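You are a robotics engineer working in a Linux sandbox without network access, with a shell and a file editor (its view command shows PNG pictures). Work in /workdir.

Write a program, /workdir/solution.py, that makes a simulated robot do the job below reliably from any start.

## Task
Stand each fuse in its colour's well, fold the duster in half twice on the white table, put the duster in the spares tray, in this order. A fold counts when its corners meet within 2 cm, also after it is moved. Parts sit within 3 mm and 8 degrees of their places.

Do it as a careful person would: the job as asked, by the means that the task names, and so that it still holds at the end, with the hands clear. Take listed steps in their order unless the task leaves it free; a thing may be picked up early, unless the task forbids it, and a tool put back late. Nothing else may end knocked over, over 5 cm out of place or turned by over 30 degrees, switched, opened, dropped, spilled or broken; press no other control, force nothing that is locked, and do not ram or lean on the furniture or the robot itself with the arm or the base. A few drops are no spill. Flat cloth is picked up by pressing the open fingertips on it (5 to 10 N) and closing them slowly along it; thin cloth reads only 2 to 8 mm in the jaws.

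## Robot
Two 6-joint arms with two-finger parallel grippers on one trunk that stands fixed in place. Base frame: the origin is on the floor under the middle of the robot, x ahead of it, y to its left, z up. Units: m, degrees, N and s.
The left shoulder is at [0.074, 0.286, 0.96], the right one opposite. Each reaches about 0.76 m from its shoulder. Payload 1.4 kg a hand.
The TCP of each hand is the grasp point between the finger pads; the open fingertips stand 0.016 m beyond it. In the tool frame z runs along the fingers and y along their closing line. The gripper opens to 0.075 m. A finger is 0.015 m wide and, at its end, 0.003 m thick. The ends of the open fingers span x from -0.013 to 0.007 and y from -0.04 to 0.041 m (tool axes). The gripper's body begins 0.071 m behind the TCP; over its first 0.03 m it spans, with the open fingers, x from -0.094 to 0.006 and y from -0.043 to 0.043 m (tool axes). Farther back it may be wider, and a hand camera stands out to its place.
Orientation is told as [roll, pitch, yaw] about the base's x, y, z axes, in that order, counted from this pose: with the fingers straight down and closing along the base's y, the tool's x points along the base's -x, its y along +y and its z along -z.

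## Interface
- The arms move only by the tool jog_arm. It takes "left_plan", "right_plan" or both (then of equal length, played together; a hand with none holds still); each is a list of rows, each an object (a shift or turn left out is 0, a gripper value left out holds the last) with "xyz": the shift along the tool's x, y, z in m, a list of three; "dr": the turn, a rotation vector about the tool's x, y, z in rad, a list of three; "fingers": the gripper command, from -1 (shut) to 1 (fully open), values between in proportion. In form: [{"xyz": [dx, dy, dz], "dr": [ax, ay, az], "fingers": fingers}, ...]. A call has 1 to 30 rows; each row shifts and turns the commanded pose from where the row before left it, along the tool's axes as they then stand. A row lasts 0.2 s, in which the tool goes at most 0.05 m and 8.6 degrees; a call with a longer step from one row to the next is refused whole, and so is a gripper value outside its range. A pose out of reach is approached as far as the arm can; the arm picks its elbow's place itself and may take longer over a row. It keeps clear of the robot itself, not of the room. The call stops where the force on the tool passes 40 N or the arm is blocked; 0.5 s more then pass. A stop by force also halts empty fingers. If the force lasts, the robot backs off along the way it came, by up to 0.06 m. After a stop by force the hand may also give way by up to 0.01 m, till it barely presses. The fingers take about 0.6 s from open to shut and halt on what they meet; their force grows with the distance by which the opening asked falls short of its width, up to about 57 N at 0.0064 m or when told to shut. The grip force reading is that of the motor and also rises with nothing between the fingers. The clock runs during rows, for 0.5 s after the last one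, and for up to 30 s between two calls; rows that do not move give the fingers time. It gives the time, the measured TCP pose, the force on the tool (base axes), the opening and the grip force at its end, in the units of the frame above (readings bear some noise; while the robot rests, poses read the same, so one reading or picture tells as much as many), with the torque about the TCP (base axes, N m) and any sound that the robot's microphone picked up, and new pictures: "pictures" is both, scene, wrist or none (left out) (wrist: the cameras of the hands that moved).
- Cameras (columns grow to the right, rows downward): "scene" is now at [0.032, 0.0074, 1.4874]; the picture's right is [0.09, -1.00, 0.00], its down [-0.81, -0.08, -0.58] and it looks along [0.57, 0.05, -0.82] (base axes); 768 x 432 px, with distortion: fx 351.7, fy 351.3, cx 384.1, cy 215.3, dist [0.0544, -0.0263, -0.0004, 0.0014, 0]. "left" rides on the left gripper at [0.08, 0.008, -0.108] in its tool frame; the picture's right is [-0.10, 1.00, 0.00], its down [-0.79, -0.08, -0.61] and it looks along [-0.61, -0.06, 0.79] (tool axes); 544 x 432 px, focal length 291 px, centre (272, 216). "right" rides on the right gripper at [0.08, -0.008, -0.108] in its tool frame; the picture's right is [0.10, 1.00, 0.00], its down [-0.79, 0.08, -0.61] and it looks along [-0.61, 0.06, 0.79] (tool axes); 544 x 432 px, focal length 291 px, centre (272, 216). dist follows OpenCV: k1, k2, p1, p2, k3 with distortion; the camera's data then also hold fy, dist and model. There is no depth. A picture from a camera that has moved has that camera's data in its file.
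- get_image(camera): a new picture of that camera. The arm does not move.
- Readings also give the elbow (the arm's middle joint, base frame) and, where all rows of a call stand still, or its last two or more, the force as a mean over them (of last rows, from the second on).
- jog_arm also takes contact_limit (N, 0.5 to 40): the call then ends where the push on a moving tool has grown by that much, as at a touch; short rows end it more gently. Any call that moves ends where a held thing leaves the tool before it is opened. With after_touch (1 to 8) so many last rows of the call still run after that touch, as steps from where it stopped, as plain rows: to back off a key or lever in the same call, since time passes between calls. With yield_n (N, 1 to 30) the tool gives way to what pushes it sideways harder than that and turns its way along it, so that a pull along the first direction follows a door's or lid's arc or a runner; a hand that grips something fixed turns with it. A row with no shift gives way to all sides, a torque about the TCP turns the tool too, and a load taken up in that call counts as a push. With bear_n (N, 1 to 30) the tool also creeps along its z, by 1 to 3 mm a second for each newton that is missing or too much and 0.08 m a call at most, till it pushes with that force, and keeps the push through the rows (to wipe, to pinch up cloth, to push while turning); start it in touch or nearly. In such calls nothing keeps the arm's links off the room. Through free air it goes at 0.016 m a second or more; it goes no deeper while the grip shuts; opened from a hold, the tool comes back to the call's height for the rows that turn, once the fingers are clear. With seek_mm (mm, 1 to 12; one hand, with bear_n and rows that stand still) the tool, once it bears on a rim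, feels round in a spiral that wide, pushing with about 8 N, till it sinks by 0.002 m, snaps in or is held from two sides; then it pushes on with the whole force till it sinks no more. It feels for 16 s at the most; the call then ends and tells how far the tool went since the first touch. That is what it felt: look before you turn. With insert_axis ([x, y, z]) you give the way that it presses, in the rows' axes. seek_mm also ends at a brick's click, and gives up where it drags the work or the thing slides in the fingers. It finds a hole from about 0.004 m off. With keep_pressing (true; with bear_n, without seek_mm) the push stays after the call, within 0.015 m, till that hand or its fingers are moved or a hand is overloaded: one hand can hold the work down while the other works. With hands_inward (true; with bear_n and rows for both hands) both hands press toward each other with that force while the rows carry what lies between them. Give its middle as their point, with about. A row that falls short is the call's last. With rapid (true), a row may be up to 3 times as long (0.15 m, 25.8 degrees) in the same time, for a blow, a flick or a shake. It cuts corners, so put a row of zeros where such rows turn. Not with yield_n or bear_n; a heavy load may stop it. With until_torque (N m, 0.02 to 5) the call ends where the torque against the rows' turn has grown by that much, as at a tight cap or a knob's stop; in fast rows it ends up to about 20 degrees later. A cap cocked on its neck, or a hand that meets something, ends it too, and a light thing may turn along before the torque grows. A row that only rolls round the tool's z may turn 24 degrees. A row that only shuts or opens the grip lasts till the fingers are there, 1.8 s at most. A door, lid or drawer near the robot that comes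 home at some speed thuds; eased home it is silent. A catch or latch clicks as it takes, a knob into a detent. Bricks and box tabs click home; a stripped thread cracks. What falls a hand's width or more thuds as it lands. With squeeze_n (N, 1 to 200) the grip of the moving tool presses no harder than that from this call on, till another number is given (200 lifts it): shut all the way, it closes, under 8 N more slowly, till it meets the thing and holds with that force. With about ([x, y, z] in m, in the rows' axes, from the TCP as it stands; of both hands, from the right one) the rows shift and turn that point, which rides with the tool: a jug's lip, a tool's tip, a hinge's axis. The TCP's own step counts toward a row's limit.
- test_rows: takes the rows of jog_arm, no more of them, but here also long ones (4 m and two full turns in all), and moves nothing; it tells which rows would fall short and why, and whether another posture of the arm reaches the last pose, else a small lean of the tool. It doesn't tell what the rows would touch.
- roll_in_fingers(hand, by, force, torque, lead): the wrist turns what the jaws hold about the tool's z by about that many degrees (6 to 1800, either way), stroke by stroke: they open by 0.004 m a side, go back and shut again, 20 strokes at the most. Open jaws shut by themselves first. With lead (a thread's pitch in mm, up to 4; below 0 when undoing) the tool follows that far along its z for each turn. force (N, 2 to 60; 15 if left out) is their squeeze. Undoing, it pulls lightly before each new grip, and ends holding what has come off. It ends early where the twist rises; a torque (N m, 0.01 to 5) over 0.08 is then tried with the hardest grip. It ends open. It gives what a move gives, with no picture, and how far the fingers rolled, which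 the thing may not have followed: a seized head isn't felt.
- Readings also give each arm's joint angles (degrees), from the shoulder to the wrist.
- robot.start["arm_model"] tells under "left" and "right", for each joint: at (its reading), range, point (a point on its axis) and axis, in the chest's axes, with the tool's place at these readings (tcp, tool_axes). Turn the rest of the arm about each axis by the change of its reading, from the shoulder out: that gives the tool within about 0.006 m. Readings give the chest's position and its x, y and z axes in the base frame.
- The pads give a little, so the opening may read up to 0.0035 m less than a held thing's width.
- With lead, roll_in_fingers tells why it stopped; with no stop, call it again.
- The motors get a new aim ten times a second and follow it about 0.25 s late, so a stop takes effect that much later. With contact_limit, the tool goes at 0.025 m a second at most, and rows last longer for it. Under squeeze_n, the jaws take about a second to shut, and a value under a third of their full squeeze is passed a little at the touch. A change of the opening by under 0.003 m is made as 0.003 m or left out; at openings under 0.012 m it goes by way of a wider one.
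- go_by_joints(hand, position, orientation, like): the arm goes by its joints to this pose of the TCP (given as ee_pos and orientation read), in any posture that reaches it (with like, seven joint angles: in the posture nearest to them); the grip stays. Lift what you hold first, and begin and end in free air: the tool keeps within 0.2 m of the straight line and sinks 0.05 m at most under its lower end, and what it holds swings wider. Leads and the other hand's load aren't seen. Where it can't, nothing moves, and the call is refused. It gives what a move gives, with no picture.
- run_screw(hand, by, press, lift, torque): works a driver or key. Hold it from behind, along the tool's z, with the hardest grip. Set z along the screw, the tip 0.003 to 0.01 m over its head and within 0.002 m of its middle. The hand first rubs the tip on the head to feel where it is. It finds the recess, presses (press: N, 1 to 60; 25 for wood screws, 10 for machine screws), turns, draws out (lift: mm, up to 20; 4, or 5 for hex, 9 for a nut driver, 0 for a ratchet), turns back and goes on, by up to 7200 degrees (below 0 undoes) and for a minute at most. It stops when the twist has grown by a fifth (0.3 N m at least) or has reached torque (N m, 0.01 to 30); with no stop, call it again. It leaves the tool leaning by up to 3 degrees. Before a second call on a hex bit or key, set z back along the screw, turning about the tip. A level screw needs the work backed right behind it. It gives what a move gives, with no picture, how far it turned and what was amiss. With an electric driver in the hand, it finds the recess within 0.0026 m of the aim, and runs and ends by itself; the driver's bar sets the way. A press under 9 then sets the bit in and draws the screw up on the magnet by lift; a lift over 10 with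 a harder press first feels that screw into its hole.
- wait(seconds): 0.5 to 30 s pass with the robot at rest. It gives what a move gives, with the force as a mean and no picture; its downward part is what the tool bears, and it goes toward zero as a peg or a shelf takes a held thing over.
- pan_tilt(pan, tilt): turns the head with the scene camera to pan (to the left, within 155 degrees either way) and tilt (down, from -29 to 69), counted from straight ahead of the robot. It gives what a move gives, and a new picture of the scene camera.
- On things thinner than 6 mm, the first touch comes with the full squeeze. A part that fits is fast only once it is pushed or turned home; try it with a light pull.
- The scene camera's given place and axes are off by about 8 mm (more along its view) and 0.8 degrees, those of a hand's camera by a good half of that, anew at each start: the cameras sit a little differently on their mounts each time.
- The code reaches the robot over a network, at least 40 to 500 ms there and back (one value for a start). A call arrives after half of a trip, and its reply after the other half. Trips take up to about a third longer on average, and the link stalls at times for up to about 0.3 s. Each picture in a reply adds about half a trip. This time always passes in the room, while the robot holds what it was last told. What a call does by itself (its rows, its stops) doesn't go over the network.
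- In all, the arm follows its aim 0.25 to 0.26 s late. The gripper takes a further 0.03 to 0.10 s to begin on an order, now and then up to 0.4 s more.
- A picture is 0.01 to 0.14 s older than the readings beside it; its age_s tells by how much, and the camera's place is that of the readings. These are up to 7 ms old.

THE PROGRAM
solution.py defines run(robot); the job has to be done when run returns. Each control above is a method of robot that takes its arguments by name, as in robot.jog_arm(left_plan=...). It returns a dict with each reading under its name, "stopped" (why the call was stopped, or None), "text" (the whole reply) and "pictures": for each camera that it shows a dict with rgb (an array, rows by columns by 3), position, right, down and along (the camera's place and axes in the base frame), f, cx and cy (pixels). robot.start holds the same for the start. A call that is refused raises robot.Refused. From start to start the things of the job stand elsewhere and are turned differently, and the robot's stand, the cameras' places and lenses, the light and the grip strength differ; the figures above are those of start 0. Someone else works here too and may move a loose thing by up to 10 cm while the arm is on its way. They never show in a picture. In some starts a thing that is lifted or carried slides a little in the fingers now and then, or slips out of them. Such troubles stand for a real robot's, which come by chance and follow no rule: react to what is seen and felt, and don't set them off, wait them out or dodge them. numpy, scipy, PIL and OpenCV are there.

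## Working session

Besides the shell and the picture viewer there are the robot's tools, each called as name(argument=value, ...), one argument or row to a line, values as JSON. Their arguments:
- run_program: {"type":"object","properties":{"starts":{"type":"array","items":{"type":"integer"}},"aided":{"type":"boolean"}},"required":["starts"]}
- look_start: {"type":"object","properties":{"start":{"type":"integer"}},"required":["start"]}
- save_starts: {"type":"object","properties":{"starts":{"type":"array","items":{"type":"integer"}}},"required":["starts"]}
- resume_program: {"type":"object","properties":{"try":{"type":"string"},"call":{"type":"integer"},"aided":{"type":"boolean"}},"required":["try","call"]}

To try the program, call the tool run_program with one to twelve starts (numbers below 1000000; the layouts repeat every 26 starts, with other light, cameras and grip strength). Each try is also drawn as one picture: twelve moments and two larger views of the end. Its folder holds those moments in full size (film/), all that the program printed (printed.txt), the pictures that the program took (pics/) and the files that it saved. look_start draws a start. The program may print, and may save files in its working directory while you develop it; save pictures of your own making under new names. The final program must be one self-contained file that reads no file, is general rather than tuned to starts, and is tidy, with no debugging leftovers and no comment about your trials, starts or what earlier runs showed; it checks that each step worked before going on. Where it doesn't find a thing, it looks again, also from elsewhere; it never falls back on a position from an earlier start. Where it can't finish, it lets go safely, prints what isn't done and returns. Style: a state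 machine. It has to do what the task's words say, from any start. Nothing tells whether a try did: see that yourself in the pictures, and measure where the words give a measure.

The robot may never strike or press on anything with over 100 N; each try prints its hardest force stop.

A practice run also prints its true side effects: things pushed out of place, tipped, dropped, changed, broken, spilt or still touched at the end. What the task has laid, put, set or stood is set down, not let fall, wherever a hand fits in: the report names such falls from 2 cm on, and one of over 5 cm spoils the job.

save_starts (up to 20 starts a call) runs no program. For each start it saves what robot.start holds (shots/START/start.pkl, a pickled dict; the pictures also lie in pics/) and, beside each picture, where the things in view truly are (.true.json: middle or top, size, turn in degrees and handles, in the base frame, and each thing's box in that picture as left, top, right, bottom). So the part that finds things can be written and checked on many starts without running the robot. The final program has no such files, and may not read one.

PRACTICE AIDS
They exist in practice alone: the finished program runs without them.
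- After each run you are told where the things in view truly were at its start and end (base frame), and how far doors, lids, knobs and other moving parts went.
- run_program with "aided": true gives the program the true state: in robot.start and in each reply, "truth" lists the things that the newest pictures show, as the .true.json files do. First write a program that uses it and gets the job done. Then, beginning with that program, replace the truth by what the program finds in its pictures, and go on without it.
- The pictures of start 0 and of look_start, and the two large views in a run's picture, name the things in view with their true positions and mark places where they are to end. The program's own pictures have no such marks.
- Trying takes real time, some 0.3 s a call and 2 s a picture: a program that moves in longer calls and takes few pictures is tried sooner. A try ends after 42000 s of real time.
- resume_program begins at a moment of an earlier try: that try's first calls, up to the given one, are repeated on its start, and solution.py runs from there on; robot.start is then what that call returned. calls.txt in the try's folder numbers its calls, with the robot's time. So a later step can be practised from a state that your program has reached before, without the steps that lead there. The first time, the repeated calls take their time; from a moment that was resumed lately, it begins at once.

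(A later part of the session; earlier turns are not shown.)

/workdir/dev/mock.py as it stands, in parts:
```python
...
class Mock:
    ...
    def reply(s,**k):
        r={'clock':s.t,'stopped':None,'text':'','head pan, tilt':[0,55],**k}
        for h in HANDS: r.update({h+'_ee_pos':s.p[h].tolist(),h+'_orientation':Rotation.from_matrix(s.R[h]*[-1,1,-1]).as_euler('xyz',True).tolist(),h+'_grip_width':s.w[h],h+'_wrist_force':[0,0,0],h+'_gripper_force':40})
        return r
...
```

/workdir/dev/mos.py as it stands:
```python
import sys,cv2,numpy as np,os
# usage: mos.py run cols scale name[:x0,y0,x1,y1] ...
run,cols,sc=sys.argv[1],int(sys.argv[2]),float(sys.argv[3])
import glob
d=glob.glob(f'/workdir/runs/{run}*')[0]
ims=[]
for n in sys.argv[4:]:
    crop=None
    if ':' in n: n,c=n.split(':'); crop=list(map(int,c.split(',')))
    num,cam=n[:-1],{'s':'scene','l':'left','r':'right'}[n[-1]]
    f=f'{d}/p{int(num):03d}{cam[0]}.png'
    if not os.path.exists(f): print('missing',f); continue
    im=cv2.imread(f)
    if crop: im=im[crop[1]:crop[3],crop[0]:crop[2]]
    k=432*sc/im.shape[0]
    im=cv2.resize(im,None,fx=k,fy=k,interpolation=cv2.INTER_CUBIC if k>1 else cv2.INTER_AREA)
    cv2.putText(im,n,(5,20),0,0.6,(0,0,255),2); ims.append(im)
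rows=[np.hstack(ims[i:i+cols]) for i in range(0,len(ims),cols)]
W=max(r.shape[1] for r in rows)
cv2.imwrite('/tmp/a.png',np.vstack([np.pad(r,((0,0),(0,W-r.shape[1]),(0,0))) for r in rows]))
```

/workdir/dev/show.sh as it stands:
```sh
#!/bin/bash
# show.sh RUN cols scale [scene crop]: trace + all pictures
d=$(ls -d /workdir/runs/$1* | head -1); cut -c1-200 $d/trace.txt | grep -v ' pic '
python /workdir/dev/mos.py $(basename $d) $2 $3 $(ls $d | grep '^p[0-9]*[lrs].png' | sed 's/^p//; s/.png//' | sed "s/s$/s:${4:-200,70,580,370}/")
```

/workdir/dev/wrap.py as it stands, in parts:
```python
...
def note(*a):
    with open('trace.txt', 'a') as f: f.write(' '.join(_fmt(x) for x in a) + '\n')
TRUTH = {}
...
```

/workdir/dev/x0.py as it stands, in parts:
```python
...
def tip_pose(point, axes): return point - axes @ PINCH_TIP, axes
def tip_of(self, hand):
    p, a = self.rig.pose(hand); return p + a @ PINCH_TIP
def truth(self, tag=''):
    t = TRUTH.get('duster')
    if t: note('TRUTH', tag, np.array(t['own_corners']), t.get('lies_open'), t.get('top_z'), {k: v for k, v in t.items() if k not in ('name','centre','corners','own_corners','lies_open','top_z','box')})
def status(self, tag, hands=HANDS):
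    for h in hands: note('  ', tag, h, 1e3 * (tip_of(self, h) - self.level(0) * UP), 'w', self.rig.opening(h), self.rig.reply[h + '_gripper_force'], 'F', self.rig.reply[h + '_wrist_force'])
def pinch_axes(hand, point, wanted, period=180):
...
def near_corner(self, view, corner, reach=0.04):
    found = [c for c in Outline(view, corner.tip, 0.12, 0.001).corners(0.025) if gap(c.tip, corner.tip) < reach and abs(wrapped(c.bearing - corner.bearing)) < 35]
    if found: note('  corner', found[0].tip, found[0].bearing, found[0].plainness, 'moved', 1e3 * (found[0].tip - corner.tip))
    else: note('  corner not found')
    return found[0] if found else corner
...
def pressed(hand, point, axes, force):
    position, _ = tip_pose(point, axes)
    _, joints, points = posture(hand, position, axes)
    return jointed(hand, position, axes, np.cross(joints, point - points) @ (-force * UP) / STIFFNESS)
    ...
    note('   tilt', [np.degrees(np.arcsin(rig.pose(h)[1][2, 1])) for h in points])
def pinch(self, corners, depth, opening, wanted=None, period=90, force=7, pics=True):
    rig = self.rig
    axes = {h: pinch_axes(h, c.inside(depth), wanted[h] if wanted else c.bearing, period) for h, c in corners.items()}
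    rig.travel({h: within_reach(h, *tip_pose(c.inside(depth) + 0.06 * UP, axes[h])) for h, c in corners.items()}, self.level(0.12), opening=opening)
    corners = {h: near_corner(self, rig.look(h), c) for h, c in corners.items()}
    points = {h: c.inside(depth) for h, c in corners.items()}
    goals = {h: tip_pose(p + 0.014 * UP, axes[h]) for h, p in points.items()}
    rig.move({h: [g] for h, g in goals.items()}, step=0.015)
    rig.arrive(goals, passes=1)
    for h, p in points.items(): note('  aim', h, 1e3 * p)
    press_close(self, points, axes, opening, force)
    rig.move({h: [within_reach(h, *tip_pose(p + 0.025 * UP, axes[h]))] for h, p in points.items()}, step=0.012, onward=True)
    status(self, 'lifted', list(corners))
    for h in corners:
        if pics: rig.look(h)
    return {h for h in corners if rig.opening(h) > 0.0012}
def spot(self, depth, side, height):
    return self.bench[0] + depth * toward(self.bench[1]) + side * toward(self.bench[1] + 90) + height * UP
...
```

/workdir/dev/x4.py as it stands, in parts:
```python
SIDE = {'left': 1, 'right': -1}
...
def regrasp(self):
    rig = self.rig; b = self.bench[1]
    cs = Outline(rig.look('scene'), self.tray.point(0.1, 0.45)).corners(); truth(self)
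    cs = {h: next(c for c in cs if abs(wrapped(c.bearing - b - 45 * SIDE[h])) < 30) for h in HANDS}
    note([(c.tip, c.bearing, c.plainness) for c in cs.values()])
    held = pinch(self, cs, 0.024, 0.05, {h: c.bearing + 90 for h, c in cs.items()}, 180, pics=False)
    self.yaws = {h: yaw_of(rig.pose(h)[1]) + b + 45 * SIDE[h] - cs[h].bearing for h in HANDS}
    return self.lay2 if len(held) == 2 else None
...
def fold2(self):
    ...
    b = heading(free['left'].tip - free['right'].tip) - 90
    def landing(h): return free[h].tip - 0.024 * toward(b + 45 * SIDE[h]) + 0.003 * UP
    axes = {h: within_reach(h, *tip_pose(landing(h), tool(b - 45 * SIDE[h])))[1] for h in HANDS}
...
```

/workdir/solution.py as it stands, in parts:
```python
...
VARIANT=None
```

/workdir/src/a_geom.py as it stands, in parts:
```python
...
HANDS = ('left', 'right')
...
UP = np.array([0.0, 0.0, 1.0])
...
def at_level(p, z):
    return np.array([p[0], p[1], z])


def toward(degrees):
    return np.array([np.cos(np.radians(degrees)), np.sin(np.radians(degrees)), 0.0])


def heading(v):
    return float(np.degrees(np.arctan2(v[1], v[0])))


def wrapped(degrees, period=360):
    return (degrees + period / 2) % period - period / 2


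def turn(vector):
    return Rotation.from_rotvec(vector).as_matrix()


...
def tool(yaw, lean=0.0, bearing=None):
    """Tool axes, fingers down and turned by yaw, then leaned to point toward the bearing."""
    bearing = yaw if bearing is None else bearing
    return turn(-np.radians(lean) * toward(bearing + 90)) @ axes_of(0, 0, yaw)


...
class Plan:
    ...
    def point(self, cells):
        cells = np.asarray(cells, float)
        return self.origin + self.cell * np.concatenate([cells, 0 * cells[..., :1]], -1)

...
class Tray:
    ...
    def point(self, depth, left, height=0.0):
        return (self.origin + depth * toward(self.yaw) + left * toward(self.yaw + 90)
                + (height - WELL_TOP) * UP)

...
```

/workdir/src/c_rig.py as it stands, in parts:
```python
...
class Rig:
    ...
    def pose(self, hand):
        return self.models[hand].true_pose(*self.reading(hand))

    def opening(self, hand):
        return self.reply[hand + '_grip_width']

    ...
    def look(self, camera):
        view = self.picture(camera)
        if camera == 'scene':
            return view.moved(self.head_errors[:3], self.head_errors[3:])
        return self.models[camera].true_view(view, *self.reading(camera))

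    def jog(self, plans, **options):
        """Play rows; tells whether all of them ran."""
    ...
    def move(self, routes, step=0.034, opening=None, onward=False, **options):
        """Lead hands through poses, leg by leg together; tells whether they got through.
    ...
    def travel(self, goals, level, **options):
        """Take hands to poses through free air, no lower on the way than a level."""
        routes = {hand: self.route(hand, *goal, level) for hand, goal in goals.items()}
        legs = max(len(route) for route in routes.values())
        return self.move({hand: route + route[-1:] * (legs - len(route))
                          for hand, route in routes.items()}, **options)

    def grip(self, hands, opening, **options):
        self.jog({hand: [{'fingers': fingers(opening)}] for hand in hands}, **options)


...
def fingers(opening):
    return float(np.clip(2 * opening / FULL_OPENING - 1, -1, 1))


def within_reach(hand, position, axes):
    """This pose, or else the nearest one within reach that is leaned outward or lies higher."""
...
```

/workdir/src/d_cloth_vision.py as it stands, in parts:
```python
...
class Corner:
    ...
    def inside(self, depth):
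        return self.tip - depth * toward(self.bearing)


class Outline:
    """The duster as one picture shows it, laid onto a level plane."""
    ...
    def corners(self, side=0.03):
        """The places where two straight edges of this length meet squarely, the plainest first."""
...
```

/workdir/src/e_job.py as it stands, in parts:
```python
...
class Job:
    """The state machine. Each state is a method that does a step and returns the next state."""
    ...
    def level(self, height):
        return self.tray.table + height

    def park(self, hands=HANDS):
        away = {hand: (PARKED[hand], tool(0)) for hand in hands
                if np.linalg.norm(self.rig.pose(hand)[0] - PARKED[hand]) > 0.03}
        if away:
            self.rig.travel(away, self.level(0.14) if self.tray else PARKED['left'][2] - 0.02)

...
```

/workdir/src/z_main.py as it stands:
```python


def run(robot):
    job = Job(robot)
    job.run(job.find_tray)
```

View /tmp/a.png

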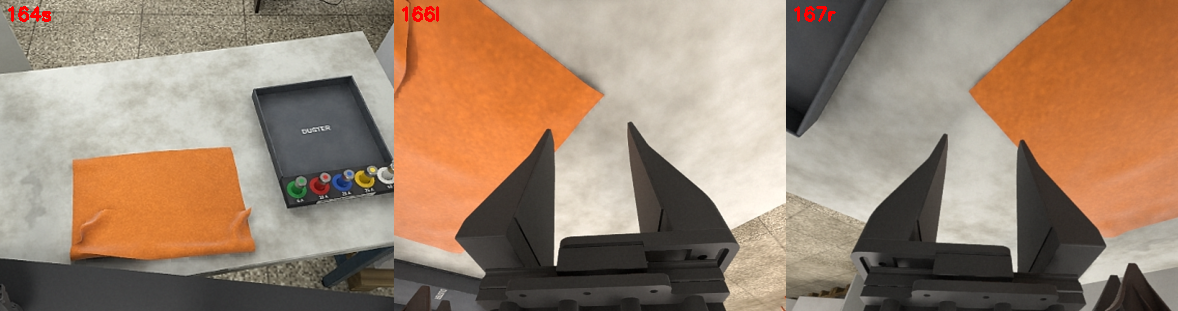

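```bash
cd /workdir && cat > dev/x5.py <<'E'
def trial(self, cs, depth, opening, tilt, force, stepw=0.005):
    rig = self.rig
    for h in cs: cs[h] = quiet(near_corner, self, rig.look(h), cs[h], 0.05)
    before = np.array(TRUTH['duster']['own_corners'])
    axes = {h: turn(np.radians(tilt) * toward(c.bearing + 90)) @ quiet(pinch_axes, h, c.inside(depth), c.bearing + 90, 180) for h, c in cs.items()}
    points = {h: c.inside(depth) for h, c in cs.items()}
    goals = {h: tip_pose(p + 0.016 * UP, axes[h]) for h, p in points.items()}
    rig.move({h: [g] for h, g in goals.items()}, step=0.025, opening=opening)
    quiet(rig.arrive, goals, passes=1)
    rig.move({h: [tip_pose(p, axes[h]), pressed(h, p, axes[h], force)] for h, p in points.items()}, step=0.008, onward=True)
    def rel(h): return 1e3 * (tip_of(self, h) - points[h]) @ toward(cs[h].bearing)
    def lean(h): a = rig.pose(h)[1][:, 1]; return -np.degrees(np.arcsin(a[2])) * np.sign(a @ toward(cs[h].bearing))
    pre = {h: (rel(h), lean(h), rig.reply[h + '_wrist_force'][2]) for h in cs}
    ok = quiet(rig.jog, {h: [{'fingers': fingers(w)} for w in [*np.arange(opening - stepw, 0.007, -stepw), 0]] for h in points})
    if not ok: rig.grip(list(cs), 0)
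    post = {h: (rel(h), lean(h), 1e3 * rig.opening(h)) for h in cs}
    rig.move({h: [within_reach(h, *tip_pose(p + 0.025 * UP, axes[h]))] for h, p in points.items()}, step=0.012, onward=True)
    wid = {h: 1e3 * rig.opening(h) for h in cs}
    for h in cs: rig.look(h)
    rig.move({h: [tip_pose(p, axes[h]), pressed(h, p, axes[h], 1)] for h, p in points.items()}, step=0.012, onward=True)
    rig.jog({h: [{'fingers': fingers(w)} for w in np.linspace(0.012, opening, 6)] for h in points})
    rig.move({h: [within_reach(h, *tip_pose(p + 0.06 * UP, axes[h]))] for h, p in points.items()}, step=0.02, onward=True)
    note('TRIAL', depth, opening, tilt, force, stepw, '' if ok else 'cut', *[f"| {h[0]} pre %.1f %.1f %.1f" % pre[h] + ' post %.1f %.1f w%.1f' % post[h] + ' w%.1f' % wid[h] for h in cs], '| was', (1e3 * before[:2]).round())
def quiet(f, *a, **k):
    global note
    loud = note; note = lambda *a: None
    try: return f(*a, **k)
    finally: note = loud
def regrasp(self):
    rig = self.rig; b = self.bench[1]
    cs = Outline(rig.look('scene'), self.tray.point(0.1, 0.45)).corners(); truth(self)
    cs = {h: next(c for c in cs if abs(wrapped(c.bearing - b - 45 * SIDE[h])) < 30) for h in HANDS}
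    axes = {h: pinch_axes(h, c.inside(0.02), c.bearing + 90, 180) for h, c in cs.items()}
    rig.travel({h: within_reach(h, *tip_pose(c.inside(0.02) + 0.06 * UP, axes[h])) for h, c in cs.items()}, self.level(0.12), opening=0.05)
    for v in eval(VARIANT): trial(self, cs, *v)
    rig.look('scene'); truth(self)
Job.regrasp = regrasp
E
python dev/build.py resume=018_start10:regrasp extra=x0,x1,x2,x3,x4,x5 "v=[(0.018,0.05,3,5),(0.04,0.05,0,5),(0.018,0.05,5,5),(0.04,0.05,2,5),(0.012,0.04,3,5),(0.018,0.05,0,5),(0.035,0.04,0,8),(0.018,0.05,3,2),(0.018,0.05,3,5,0.01),(0.024,0.06,3,5)]"
```

```text
resume runs/018_start10 call 163 regrasp
1450 lines
```

resume_program(
  try="runs/018_start10",
  call=163,
  aided=true,
)

```text
start 10: the program ran to its end; ended at 567 s after 123 calls; force stops 0; side effects: none; picture: runs/019_start10/film.png
truly, at the start (base frame, m): green spare fuse middle [0.333, -0.297, 0.769], turned -60.0 degrees; red spare fuse middle [0.296, -0.118, 0.769], turned -77.0 degrees; blue spare fuse middle [0.362, -0.415, 0.769], turned -109.0 degrees; yellow spare fuse middle [0.31, -0.249, 0.769], turned -71.0 degrees; white spare fuse middle [0.34, -0.364, 0.769], turned -54.0 degrees; duster middle [0.413, 0.233, 0.762], its own corners [[0.342, 0.309, 0.741], [0.342, 0.179, 0.768], [0.41, 0.129, 0.741], [0.502, 0.366, 0.741]], 29% lying open; white table top [0.501, 0.037, 0.74], turned -75.0 degrees; spares tray top [0.577, -0.254, 0.744], turned -75.0 degrees; spares tray middle [0.547, -0.262, 0.755], turned -75.0 degrees
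truly, at the end (base frame, m): green spare fuse middle [0.397, -0.196, 0.773], turned -30.0 degrees; white spare fuse middle [0.452, -0.394, 0.773], turned -53.0 degrees; duster middle [0.424, 0.143, 0.742], its own corners [[0.542, 0.338, 0.751], [0.57, -0.005, 0.749], [0.427, -0.052, 0.744], [0.419, 0.303, 0.746]], 67% lying open; white table top [0.501, 0.037, 0.74], turned -75.0 degrees; spares tray middle [0.547, -0.262, 0.755], turned -75.0 degrees
Not done: fold the duster twice; put the duster in the tray
```

```bash
cd /workdir; d=runs/019_start10; cut -c1-200 $d/trace.txt | grep -v ' pic '; python dev/mos.py 019 10 0.45 $(ls $d | grep '^p[0-9]*[lr].png' | sed 's/^p//; s/.png//' | awk '{a[NR]=$0} END{for(k=0;k<4;k++) for(i=1;i<=NR;i++) if((i-1)%4==(k==1?2:k==2?1:k)) print a[i]":170,60,390,280"}')
```

```text
#163 t=290 regrasp
TRUTH  [[0.434 0.313 0.741] [0.507 -0.05 0.741] [0.349 -0.101 0.755] [0.298 0.25 0.742]] 0.7 0.763 {}
  axes left -35 0 wanted 145.6
  axes right 55 6 wanted 57.11
TRIAL 0.018 0.05 3 5 0.005  | l pre -2.1 3.5 7.3 post -7.6 5.0 w2.3 w2.2 | r pre 0.0 3.3 7.8 post -7.4 5.1 w2.6 w2.5 | was [[434 313 741] [507 -50 741]]
TRIAL 0.04 0.05 0 5 0.005  | l pre -0.0 0.2 8.9 post -2.8 0.9 w2.3 w2.3 | r pre 2.3 -0.3 7.2 post -6.7 1.3 w3.0 w2.9 | was [[444 305 753] [512 -46 741]]
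TRIAL 0.018 0.05 5 5 0.005  | l pre 0.2 5.2 7.7 post -0.4 5.6 w2.3 w2.0 | r pre 1.0 4.8 8.2 post -3.3 5.8 w2.9 w2.9 | was [[451 316 744] [517 -39 741]]
TRIAL 0.04 0.05 2 5 0.005  | l pre 1.8 1.5 3.9 post 0.0 1.8 w2.1 w2.1 | r pre 0.6 1.5 8.1 post -2.5 1.8 w2.5 w2.5 | was [[455 316 744] [519 -35 747]]
TRIAL 0.012 0.04 3 5 0.005  | l pre -0.7 3.3 5.7 post -4.1 4.3 w2.0 w2.0 | r pre 1.7 2.7 8.2 post -2.8 3.3 w2.0 w2.0 | was [[482 322 747] [517 -25 747]]
TRIAL 0.018 0.05 0 5 0.005  | l pre 0.7 0.1 7.4 post -4.4 1.3 w1.7 w1.7 | r pre -1.1 0.1 8.8 post -8.8 1.7 w2.3 w2.3 | was [[498 332 743] [528 -17 752]]
TRIAL 0.035 0.04 0 8 0.005  | l pre -1.1 0.5 9.7 post -1.2 0.5 w0.0 w0.0 | r pre -1.3 0.1 8.5 post -3.9 0.3 w2.7 w2.7 | was [[504 334 746] [537 -14 749]]
TRIAL 0.018 0.05 3 2 0.005  | l pre -2.0 3.5 3.8 post -6.7 4.6 w2.0 w2.0 | r pre -0.0 2.7 2.4 post -4.8 3.6 w2.6 w2.6 | was [[515 337 744] [545 -16 747]]
TRIAL 0.018 0.05 3 5 0.01  | l pre 0.1 3.3 6.7 post -7.2 5.1 w2.3 w2.0 | r pre -0.0 2.6 5.7 post -6.2 3.9 w2.7 w2.6 | was [[521 339 744] [552 -14 748]]
TRIAL 0.024 0.06 3 5 0.005  | l pre -0.9 3.1 9.6 post -8.1 4.7 w2.3 w2.1 | r pre 3.4 2.7 5.1 post -7.0 4.3 w3.1 w3.1 | was [[530 337 753] [563 -9 749]]
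TRUTH  [[0.542 0.338 0.751] [0.57 -0.005 0.749] [0.427 -0.052 0.744] [0.419 0.303 0.746]] 0.67 0.759 {}
```

View /tmp/a.png

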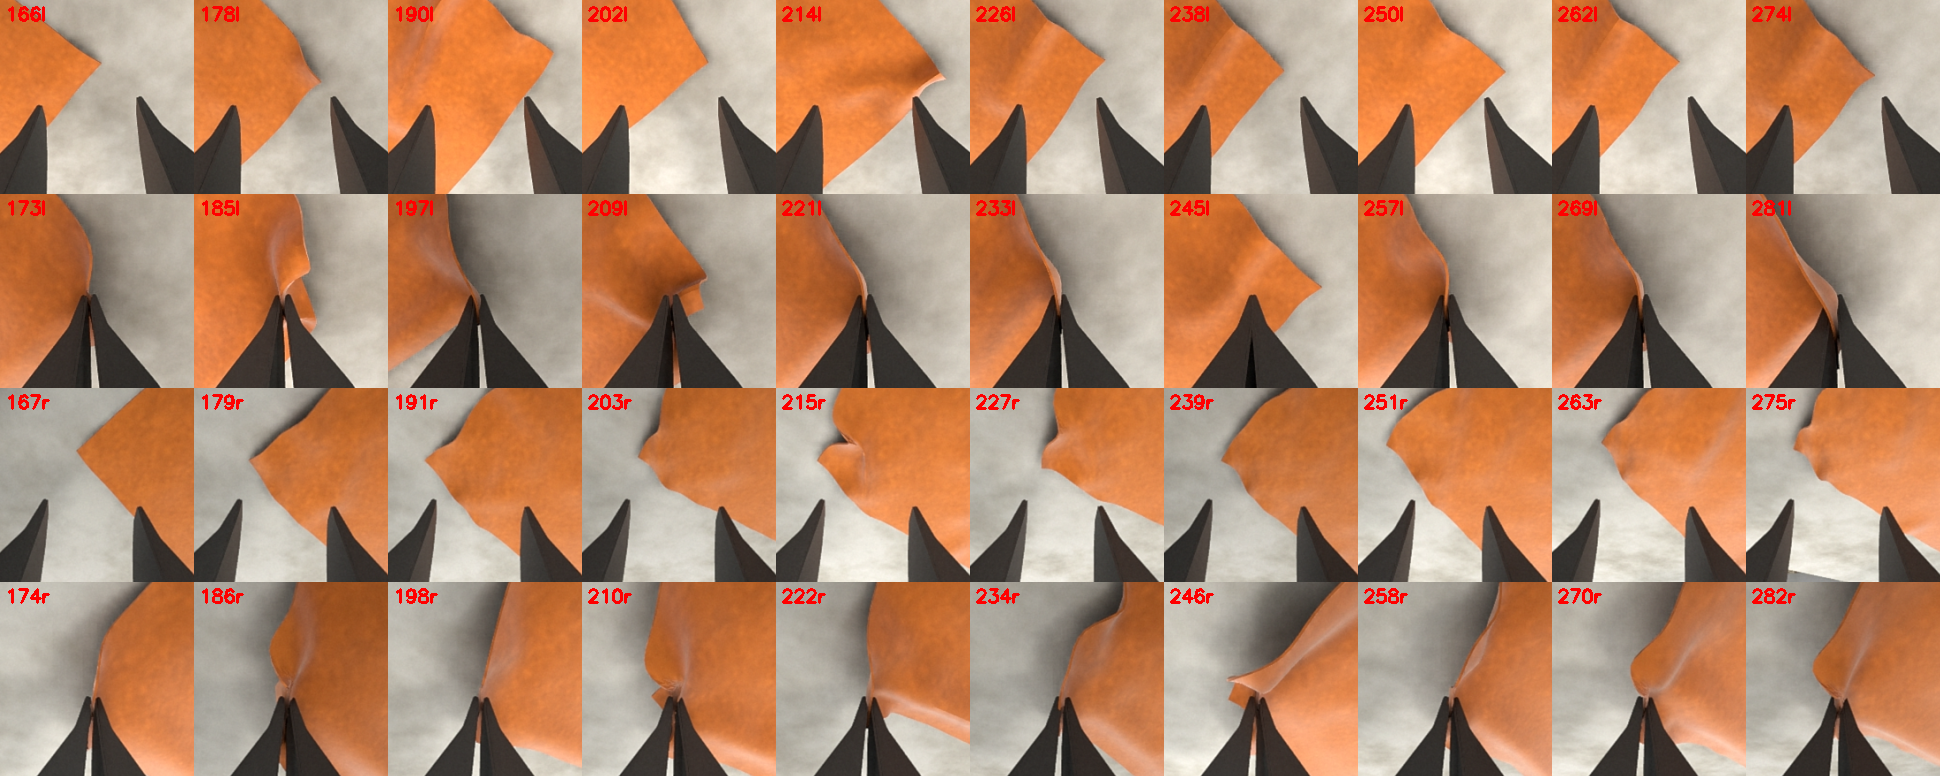

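```bash
cd /workdir
python - <<'E'
p='dev/x0.py'; s=open(p).read()
s=s.replace("force=7, pics=True):","force=7, pics=True, tilt=0):")
s=s.replace("""    rig.travel({h: within_reach(h, *tip_pose(c.inside(depth) + 0.06""","""    axes = {h: turn(np.radians(tilt) * toward(c.bearing + 90)) @ axes[h] for h, c in corners.items()}
    rig.travel({h: within_reach(h, *tip_pose(c.inside(depth) + 0.06""")
open(p,'w').write(s)
p='dev/x4.py'; s=open(p).read()
s=s.replace("held = pinch(self, cs, 0.024, 0.05, {h: c.bearing + 90 for h, c in cs.items()}, 180, pics=False)","held = pinch(self, cs, 0.018, 0.05, {h: c.bearing + 90 for h, c in cs.items()}, 180, force=4, pics=False, tilt=3)")
s=s.replace("free[h].tip - 0.024 * toward","free[h].tip - 0.024 * toward")
open(p,'w').write(s)
E
python dev/build.py resume=018_start10:regrasp extra=x0,x1,x2,x3,x4
```

```text
resume runs/018_start10 call 163 regrasp
1413 lines
```

resume_program(
  try="runs/018_start10",
  call=163,
  aided=true,
)

```text
start 10: the program ran to its end; ended at 354 s after 33 calls; force stops 0; side effects: none; picture: runs/020_start10/film.png
truly, at the start (base frame, m): green spare fuse middle [0.333, -0.297, 0.769], turned -60.0 degrees; red spare fuse middle [0.296, -0.118, 0.769], turned -77.0 degrees; blue spare fuse middle [0.362, -0.415, 0.769], turned -109.0 degrees; yellow spare fuse middle [0.31, -0.249, 0.769], turned -71.0 degrees; white spare fuse middle [0.34, -0.364, 0.769], turned -54.0 degrees; duster middle [0.413, 0.233, 0.762], its own corners [[0.342, 0.309, 0.741], [0.342, 0.179, 0.768], [0.41, 0.129, 0.741], [0.502, 0.366, 0.741]], 29% lying open; white table top [0.501, 0.037, 0.74], turned -75.0 degrees; spares tray top [0.577, -0.254, 0.744], turned -75.0 degrees; spares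 tray middle [0.547, -0.262, 0.755], turned -75.0 degrees
truly, at the end (base frame, m): green spare fuse middle [0.397, -0.196, 0.773], turned -30.0 degrees; red spare fuse middle [0.411, -0.245, 0.773], turned -77.0 degrees; blue spare fuse middle [0.424, -0.295, 0.773], turned -79.0 degrees; yellow spare fuse middle [0.438, -0.344, 0.773], turned -70.0 degrees; white spare fuse middle [0.452, -0.394, 0.773], turned -53.0 degrees; duster middle [0.406, 0.059, 0.743], its own corners [[0.448, 0.246, 0.754], [0.513, -0.094, 0.743], [0.533, -0.096, 0.742], [0.434, 0.252, 0.741]], 50% lying open; white table top [0.501, 0.037, 0.74], turned -75.0 degrees; spares tray top [0.577, -0.254, 0.744], turned -75.0 degrees; spares tray middle [0.547, -0.262, 0.755], turned -75.0 degrees
Not done: fold the duster twice; put the duster in the tray
```

```bash
cd /workdir; dev/show.sh 020 6 0.62 200,30,580,330
```

```text
#163 t=290 regrasp
TRUTH  [[0.434 0.313 0.741] [0.507 -0.05 0.741] [0.349 -0.101 0.755] [0.298 0.25 0.742]] 0.7 0.763 {}
(([0.4497 0.3137 0.738], 55.64, 0.7728), ([0.5115 -0.0581 0.738], -32.89, 0.6896))
  axes left -35 0 wanted 145.6
  axes right 55 6 wanted 57.11
  corner [0.4439 0.3 0.738] 57.26 0.8551 moved [-5.7674 -13.6647 0]
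  corner [0.5082 -0.0567 0.738] -34.74 0.8828 moved [-3.3642 1.3759 0]
   arrive {left: [-1.0517 -1.3045 -2.0459], right: [0.4181 1.0404 -3.4426]} ([0.2 -0.2 -0.3], [0 0.3 -0.1])
  aim left [434.161 284.855 737.994]
  aim right [493.36 -46.4291 737.994]
   pressed left [432.894 283.339 0.6082] w 0.0503 0.1 F (0.9, -0.9, 7.1)
   pressed right [493.876 -45.6697 -1.6957] w 0.0502 0.1 F (0.3, 0.4, 6.6)
  #171 ! stopped in row 8 (left hand): the held thing left the tool; the commanded pose is now the measured one
   weak left [430.954 276.341 1.7374] w 0.0103 0.1 F (0.3, 0.8, 1.3)
   weak right [488.554 -36.6211 0.3028] w 0.0085 0.3 F (0.2, 0.1, 0.4)
   closed left [431.494 277.036 1.5431] w 0.0023 16.5 F (0, -0.8, 1.3)
   closed right [488.554 -36.6211 0.3028] w 0.0025 29 F (-0.3, 1.2, 0.8)
   tilt (-5.188, 4.835)
   lifted left [435.683 280.04 21.8954] w 0.0023 16.6 F (0.2, -1.1, -0.2)
   lifted right [491.324 -40.709 21.5336] w 0.0025 28.9 F (-2.8, 0.3, -0.3)
#174 t=318 lay2
   moved left [510.236 227.002 374.09] w 0.002 14.5 F (-1, 0.6, -0.3)
   moved right [547.291 -65.9979 393.958] w 0.0023 28.6 F (-2.8, -0.7, -0.7)
TRUTH hang [[0.502 0.235 1.115] [0.537 -0.061 1.131] [0.531 -0.13 0.794] [0.449 0.217 0.774]] 0.15 1.159 {}
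   moved left [253.476 204.032 121.765] w 0.002 13.9 F (1.2, -0.9, -0.2)
   moved right [283.382 -111.676 115.095] w 0.0025 28.6 F (1.3, 1, 0.9)
#178 t=329 fold2
free left [0.474 0.244 0.738] 51.78 0.7578
free right [0.5299 -0.1174 0.738] -38.61 0.8855
TRUTH laid [[0.245 0.211 0.858] [0.281 -0.11 0.859] [0.533 -0.101 0.741] [0.459 0.259 0.741]] 0.69 0.875 {}
   over left [454.341 211.442 38.4736] w 0.002 14.5 F (-1.5, 0, 0.3)
   over right [496.368 -94.9719 35.5216] w 0.0025 29.2 F (-1.6, -0.7, 0.2)
  corner [0.459 0.2456 0.738] 55.39 0.807 moved [-14.9858 1.6421 0]
  corner [0.5427 -0.1107 0.738] -34.62 0.8273 moved [12.7671 6.6921 0]
TRUTH over [[0.446 0.221 0.779] [0.49 -0.093 0.778] [0.543 -0.1 0.742] [0.45 0.255 0.741]] 0.5 0.794 {}
   aimed left [453.45 222.514 17.8554] w 0.002 14.6 F (0, -0.9, 0.9)
   aimed right [523.119 -93.0176 13.9192] w 0.0025 28.7 F (-2.5, -0.3, -0.9)
{left: [0.4448 0.2262 0.741], right: [0.5233 -0.0965 0.741]}
   pressed left [453.103 222.008 3.8919] w 0.002 14.1 F (1, -1.4, 2.3)
   pressed right [522.418 -93.1245 0.3963] w 0.0025 28.6 F (-4.1, -1.2, 2)
TRUTH pressed [[0.445 0.231 0.745] [0.516 -0.091 0.744] [0.547 -0.099 0.742] [0.444 0.26 0.741]] 0.5 0.759 {}
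TRUTH opened [[0.43 0.215 0.743] [0.506 -0.087 0.742] [0.53 -0.089 0.745] [0.434 0.247 0.741]] 0.48 0.759 {}
TRUTH released [[0.448 0.246 0.754] [0.513 -0.094 0.743] [0.533 -0.096 0.742] [0.434 0.252 0.741]] 0.5 0.759 {}
TRUTH free [[0.448 0.246 0.754] [0.513 -0.094 0.743] [0.533 -0.096 0.742] [0.434 0.252 0.741]] 0.5 0.759 {}
#196 t=354 second
```

View /tmp/a.png

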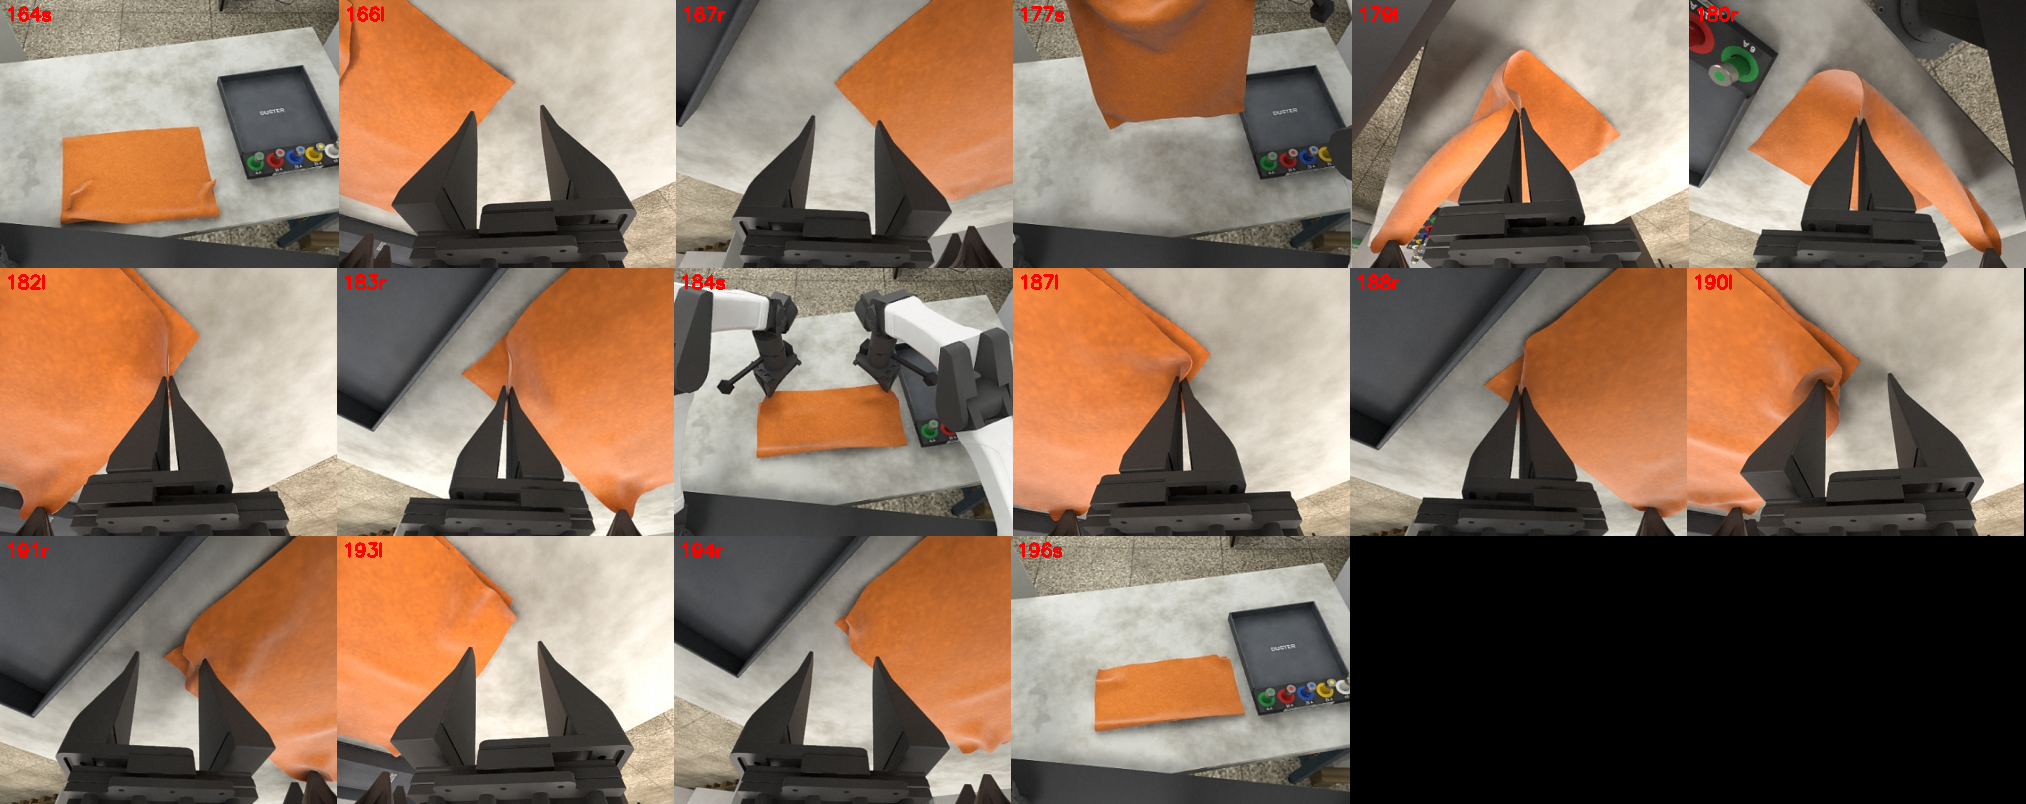

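```bash
cd /workdir && cat > dev/x6.py <<'E'
def fold2(self):
    rig, yaws = self.rig, self.yaws
    inset, height = eval(VARIANT)
    free = {}
    for h in HANDS:
        cs = Outline(rig.look(h), spot(self, 0.13, 0.18 * SIDE[h], 0), 0.2, 0.001).corners()
        free[h] = next(c for c in cs if abs(wrapped(c.bearing - self.bench[1] - 45 * SIDE[h])) < 30); note('free', h, free[h].tip, free[h].bearing, free[h].plainness)
    truth(self, 'laid')
    b = heading(free['left'].tip - free['right'].tip) - 90
    def landing(h): return free[h].tip - inset * toward(b + 45 * SIDE[h]) + height * UP
    axes = {h: within_reach(h, *tip_pose(landing(h), tool(b - 45 * SIDE[h])))[1] for h in HANDS}
    routes = {}
    for h in HANDS:
        hinge = at_level(landing(h), self.level(0.003)) - 0.158 * toward(b)
        routes[h] = [within_reach(h, *tip_pose(hinge + r * (np.cos(a) * toward(b) + np.sin(a) * UP), axes[h])) for a, r in zip(np.radians([100, 80, 60, 40, 20]), (0.135, 0.14, 0.143, 0.147, 0.152))]
    rig.move(routes, step=0.015); status(self, 'over')
    for h in HANDS: free[h] = near_corner(self, rig.look(h), free[h])
    truth(self, 'over')
    b = heading(free['left'].tip - free['right'].tip) - 90
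    rig.move({h: [tip_pose(landing(h), axes[h])] for h in HANDS}, step=0.006); status(self, 'aimed'); note([landing(h) for h in HANDS])
    for h in HANDS: free[h] = near_corner(self, rig.look(h), free[h])
    truth(self, 'aimed')
    rig.move({h: [(rig.pose(h)[0] + 0.015 * toward(b + 45 * SIDE[h]) + 0.006 * UP, axes[h]), (rig.pose(h)[0] + 0.02 * toward(b + 45 * SIDE[h]) + 0.05 * UP, axes[h])] for h in HANDS}, step=0.007, opening=0.04)
    for h in HANDS: rig.look(h)
    self.park(); rig.look('scene'); truth(self, 'free')
    return self.second
Job.fold2 = fold2
E
python dev/build.py resume=020_start10:fold2 extra=x0,x1,x2,x3,x4,x6 v=0.038,0.02
```

```text
resume runs/020_start10 call 178 fold2
1441 lines
```

resume_program(
  try="runs/020_start10",
  call=178,
  aided=true,
)

```text
start 10: the program ran to its end; ended at 344 s after 13 calls; force stops 0; side effects: none; picture: runs/021_start10/film.png
truly, at the start (base frame, m): green spare fuse middle [0.333, -0.297, 0.769], turned -60.0 degrees; red spare fuse middle [0.296, -0.118, 0.769], turned -77.0 degrees; blue spare fuse middle [0.362, -0.415, 0.769], turned -109.0 degrees; yellow spare fuse middle [0.31, -0.249, 0.769], turned -71.0 degrees; white spare fuse middle [0.34, -0.364, 0.769], turned -54.0 degrees; duster middle [0.413, 0.233, 0.762], its own corners [[0.342, 0.309, 0.741], [0.342, 0.179, 0.768], [0.41, 0.129, 0.741], [0.502, 0.366, 0.741]], 29% lying open; white table top [0.501, 0.037, 0.74], turned -75.0 degrees; spares tray top [0.577, -0.254, 0.744], turned -75.0 degrees; spares tray middle [0.547, -0.262, 0.755], turned -75.0 degrees
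truly, at the end (base frame, m): green spare fuse middle [0.397, -0.196, 0.773], turned -30.0 degrees; red spare fuse middle [0.411, -0.245, 0.773], turned -77.0 degrees; blue spare fuse middle [0.424, -0.295, 0.773], turned -79.0 degrees; yellow spare fuse middle [0.438, -0.344, 0.773], turned -70.0 degrees; white spare fuse middle [0.452, -0.394, 0.773], turned -53.0 degrees; duster middle [0.411, 0.06, 0.742], its own corners [[0.46, 0.253, 0.741], [0.526, -0.102, 0.743], [0.544, -0.1, 0.742], [0.45, 0.258, 0.741]], 51% lying open; white table top [0.501, 0.037, 0.74], turned -75.0 degrees; spares tray top [0.577, -0.254, 0.744], turned -75.0 degrees; spares tray middle [0.547, -0.262, 0.755], turned -75.0 degrees
Not done: fold the duster twice; put the duster in the tray
```

```bash
cd /workdir; dev/show.sh 021 5 0.75 200,30,580,330
```

```text
#178 t=329 fold2
free left [0.474 0.2441 0.738] 52.15 0.7662
free right [0.5297 -0.1172 0.738] -38.87 0.9107
TRUTH laid [[0.245 0.211 0.858] [0.281 -0.11 0.859] [0.533 -0.101 0.741] [0.459 0.259 0.741]] 0.69 0.875 {}
   over left [440.367 210.106 57.3014] w 0.002 14.4 F (-1.4, -0.1, 0)
   over right [484.28 -96.4201 55.0609] w 0.0025 29 F (-3.6, -1.9, -0.9)
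  corner [0.459 0.2458 0.738] 55.39 0.807 moved [-14.9858 1.6421 0]
  corner [0.5413 -0.1114 0.738] -33.8 0.8693 moved [11.582 5.8632 0]
TRUTH over [[0.433 0.219 0.797] [0.479 -0.094 0.798] [0.542 -0.1 0.742] [0.449 0.256 0.741]] 0.5 0.814 {}
   aimed left [442.54 213.668 19.9681] w 0.002 14.2 F (-0.3, -0.4, 0.8)
   aimed right [511.446 -89.7134 19.4374] w 0.0025 28.8 F (-0.5, 0.5, -0.5)
([0.4388 0.2135 0.758], [0.5091 -0.0912 0.758])
  corner [0.4599 0.247 0.738] 55.5 0.8345 moved [0.9023 1.2304 0]
  corner [0.5457 -0.109 0.738] -33.98 0.9018 moved [4.4013 2.3418 0]
TRUTH aimed [[0.434 0.223 0.761] [0.503 -0.089 0.762] [0.543 -0.1 0.742] [0.45 0.257 0.741]] 0.5 0.778 {}
  #187 ! right hand out of reach, approached as far as the arm can: row 1 (row 1: the arm can't take that pose from this posture; short by 0.012 m and 0.0 degrees)
TRUTH free [[0.46 0.253 0.741] [0.526 -0.102 0.743] [0.544 -0.1 0.742] [0.45 0.258 0.741]] 0.51 0.759 {}
#191 t=344 second
```

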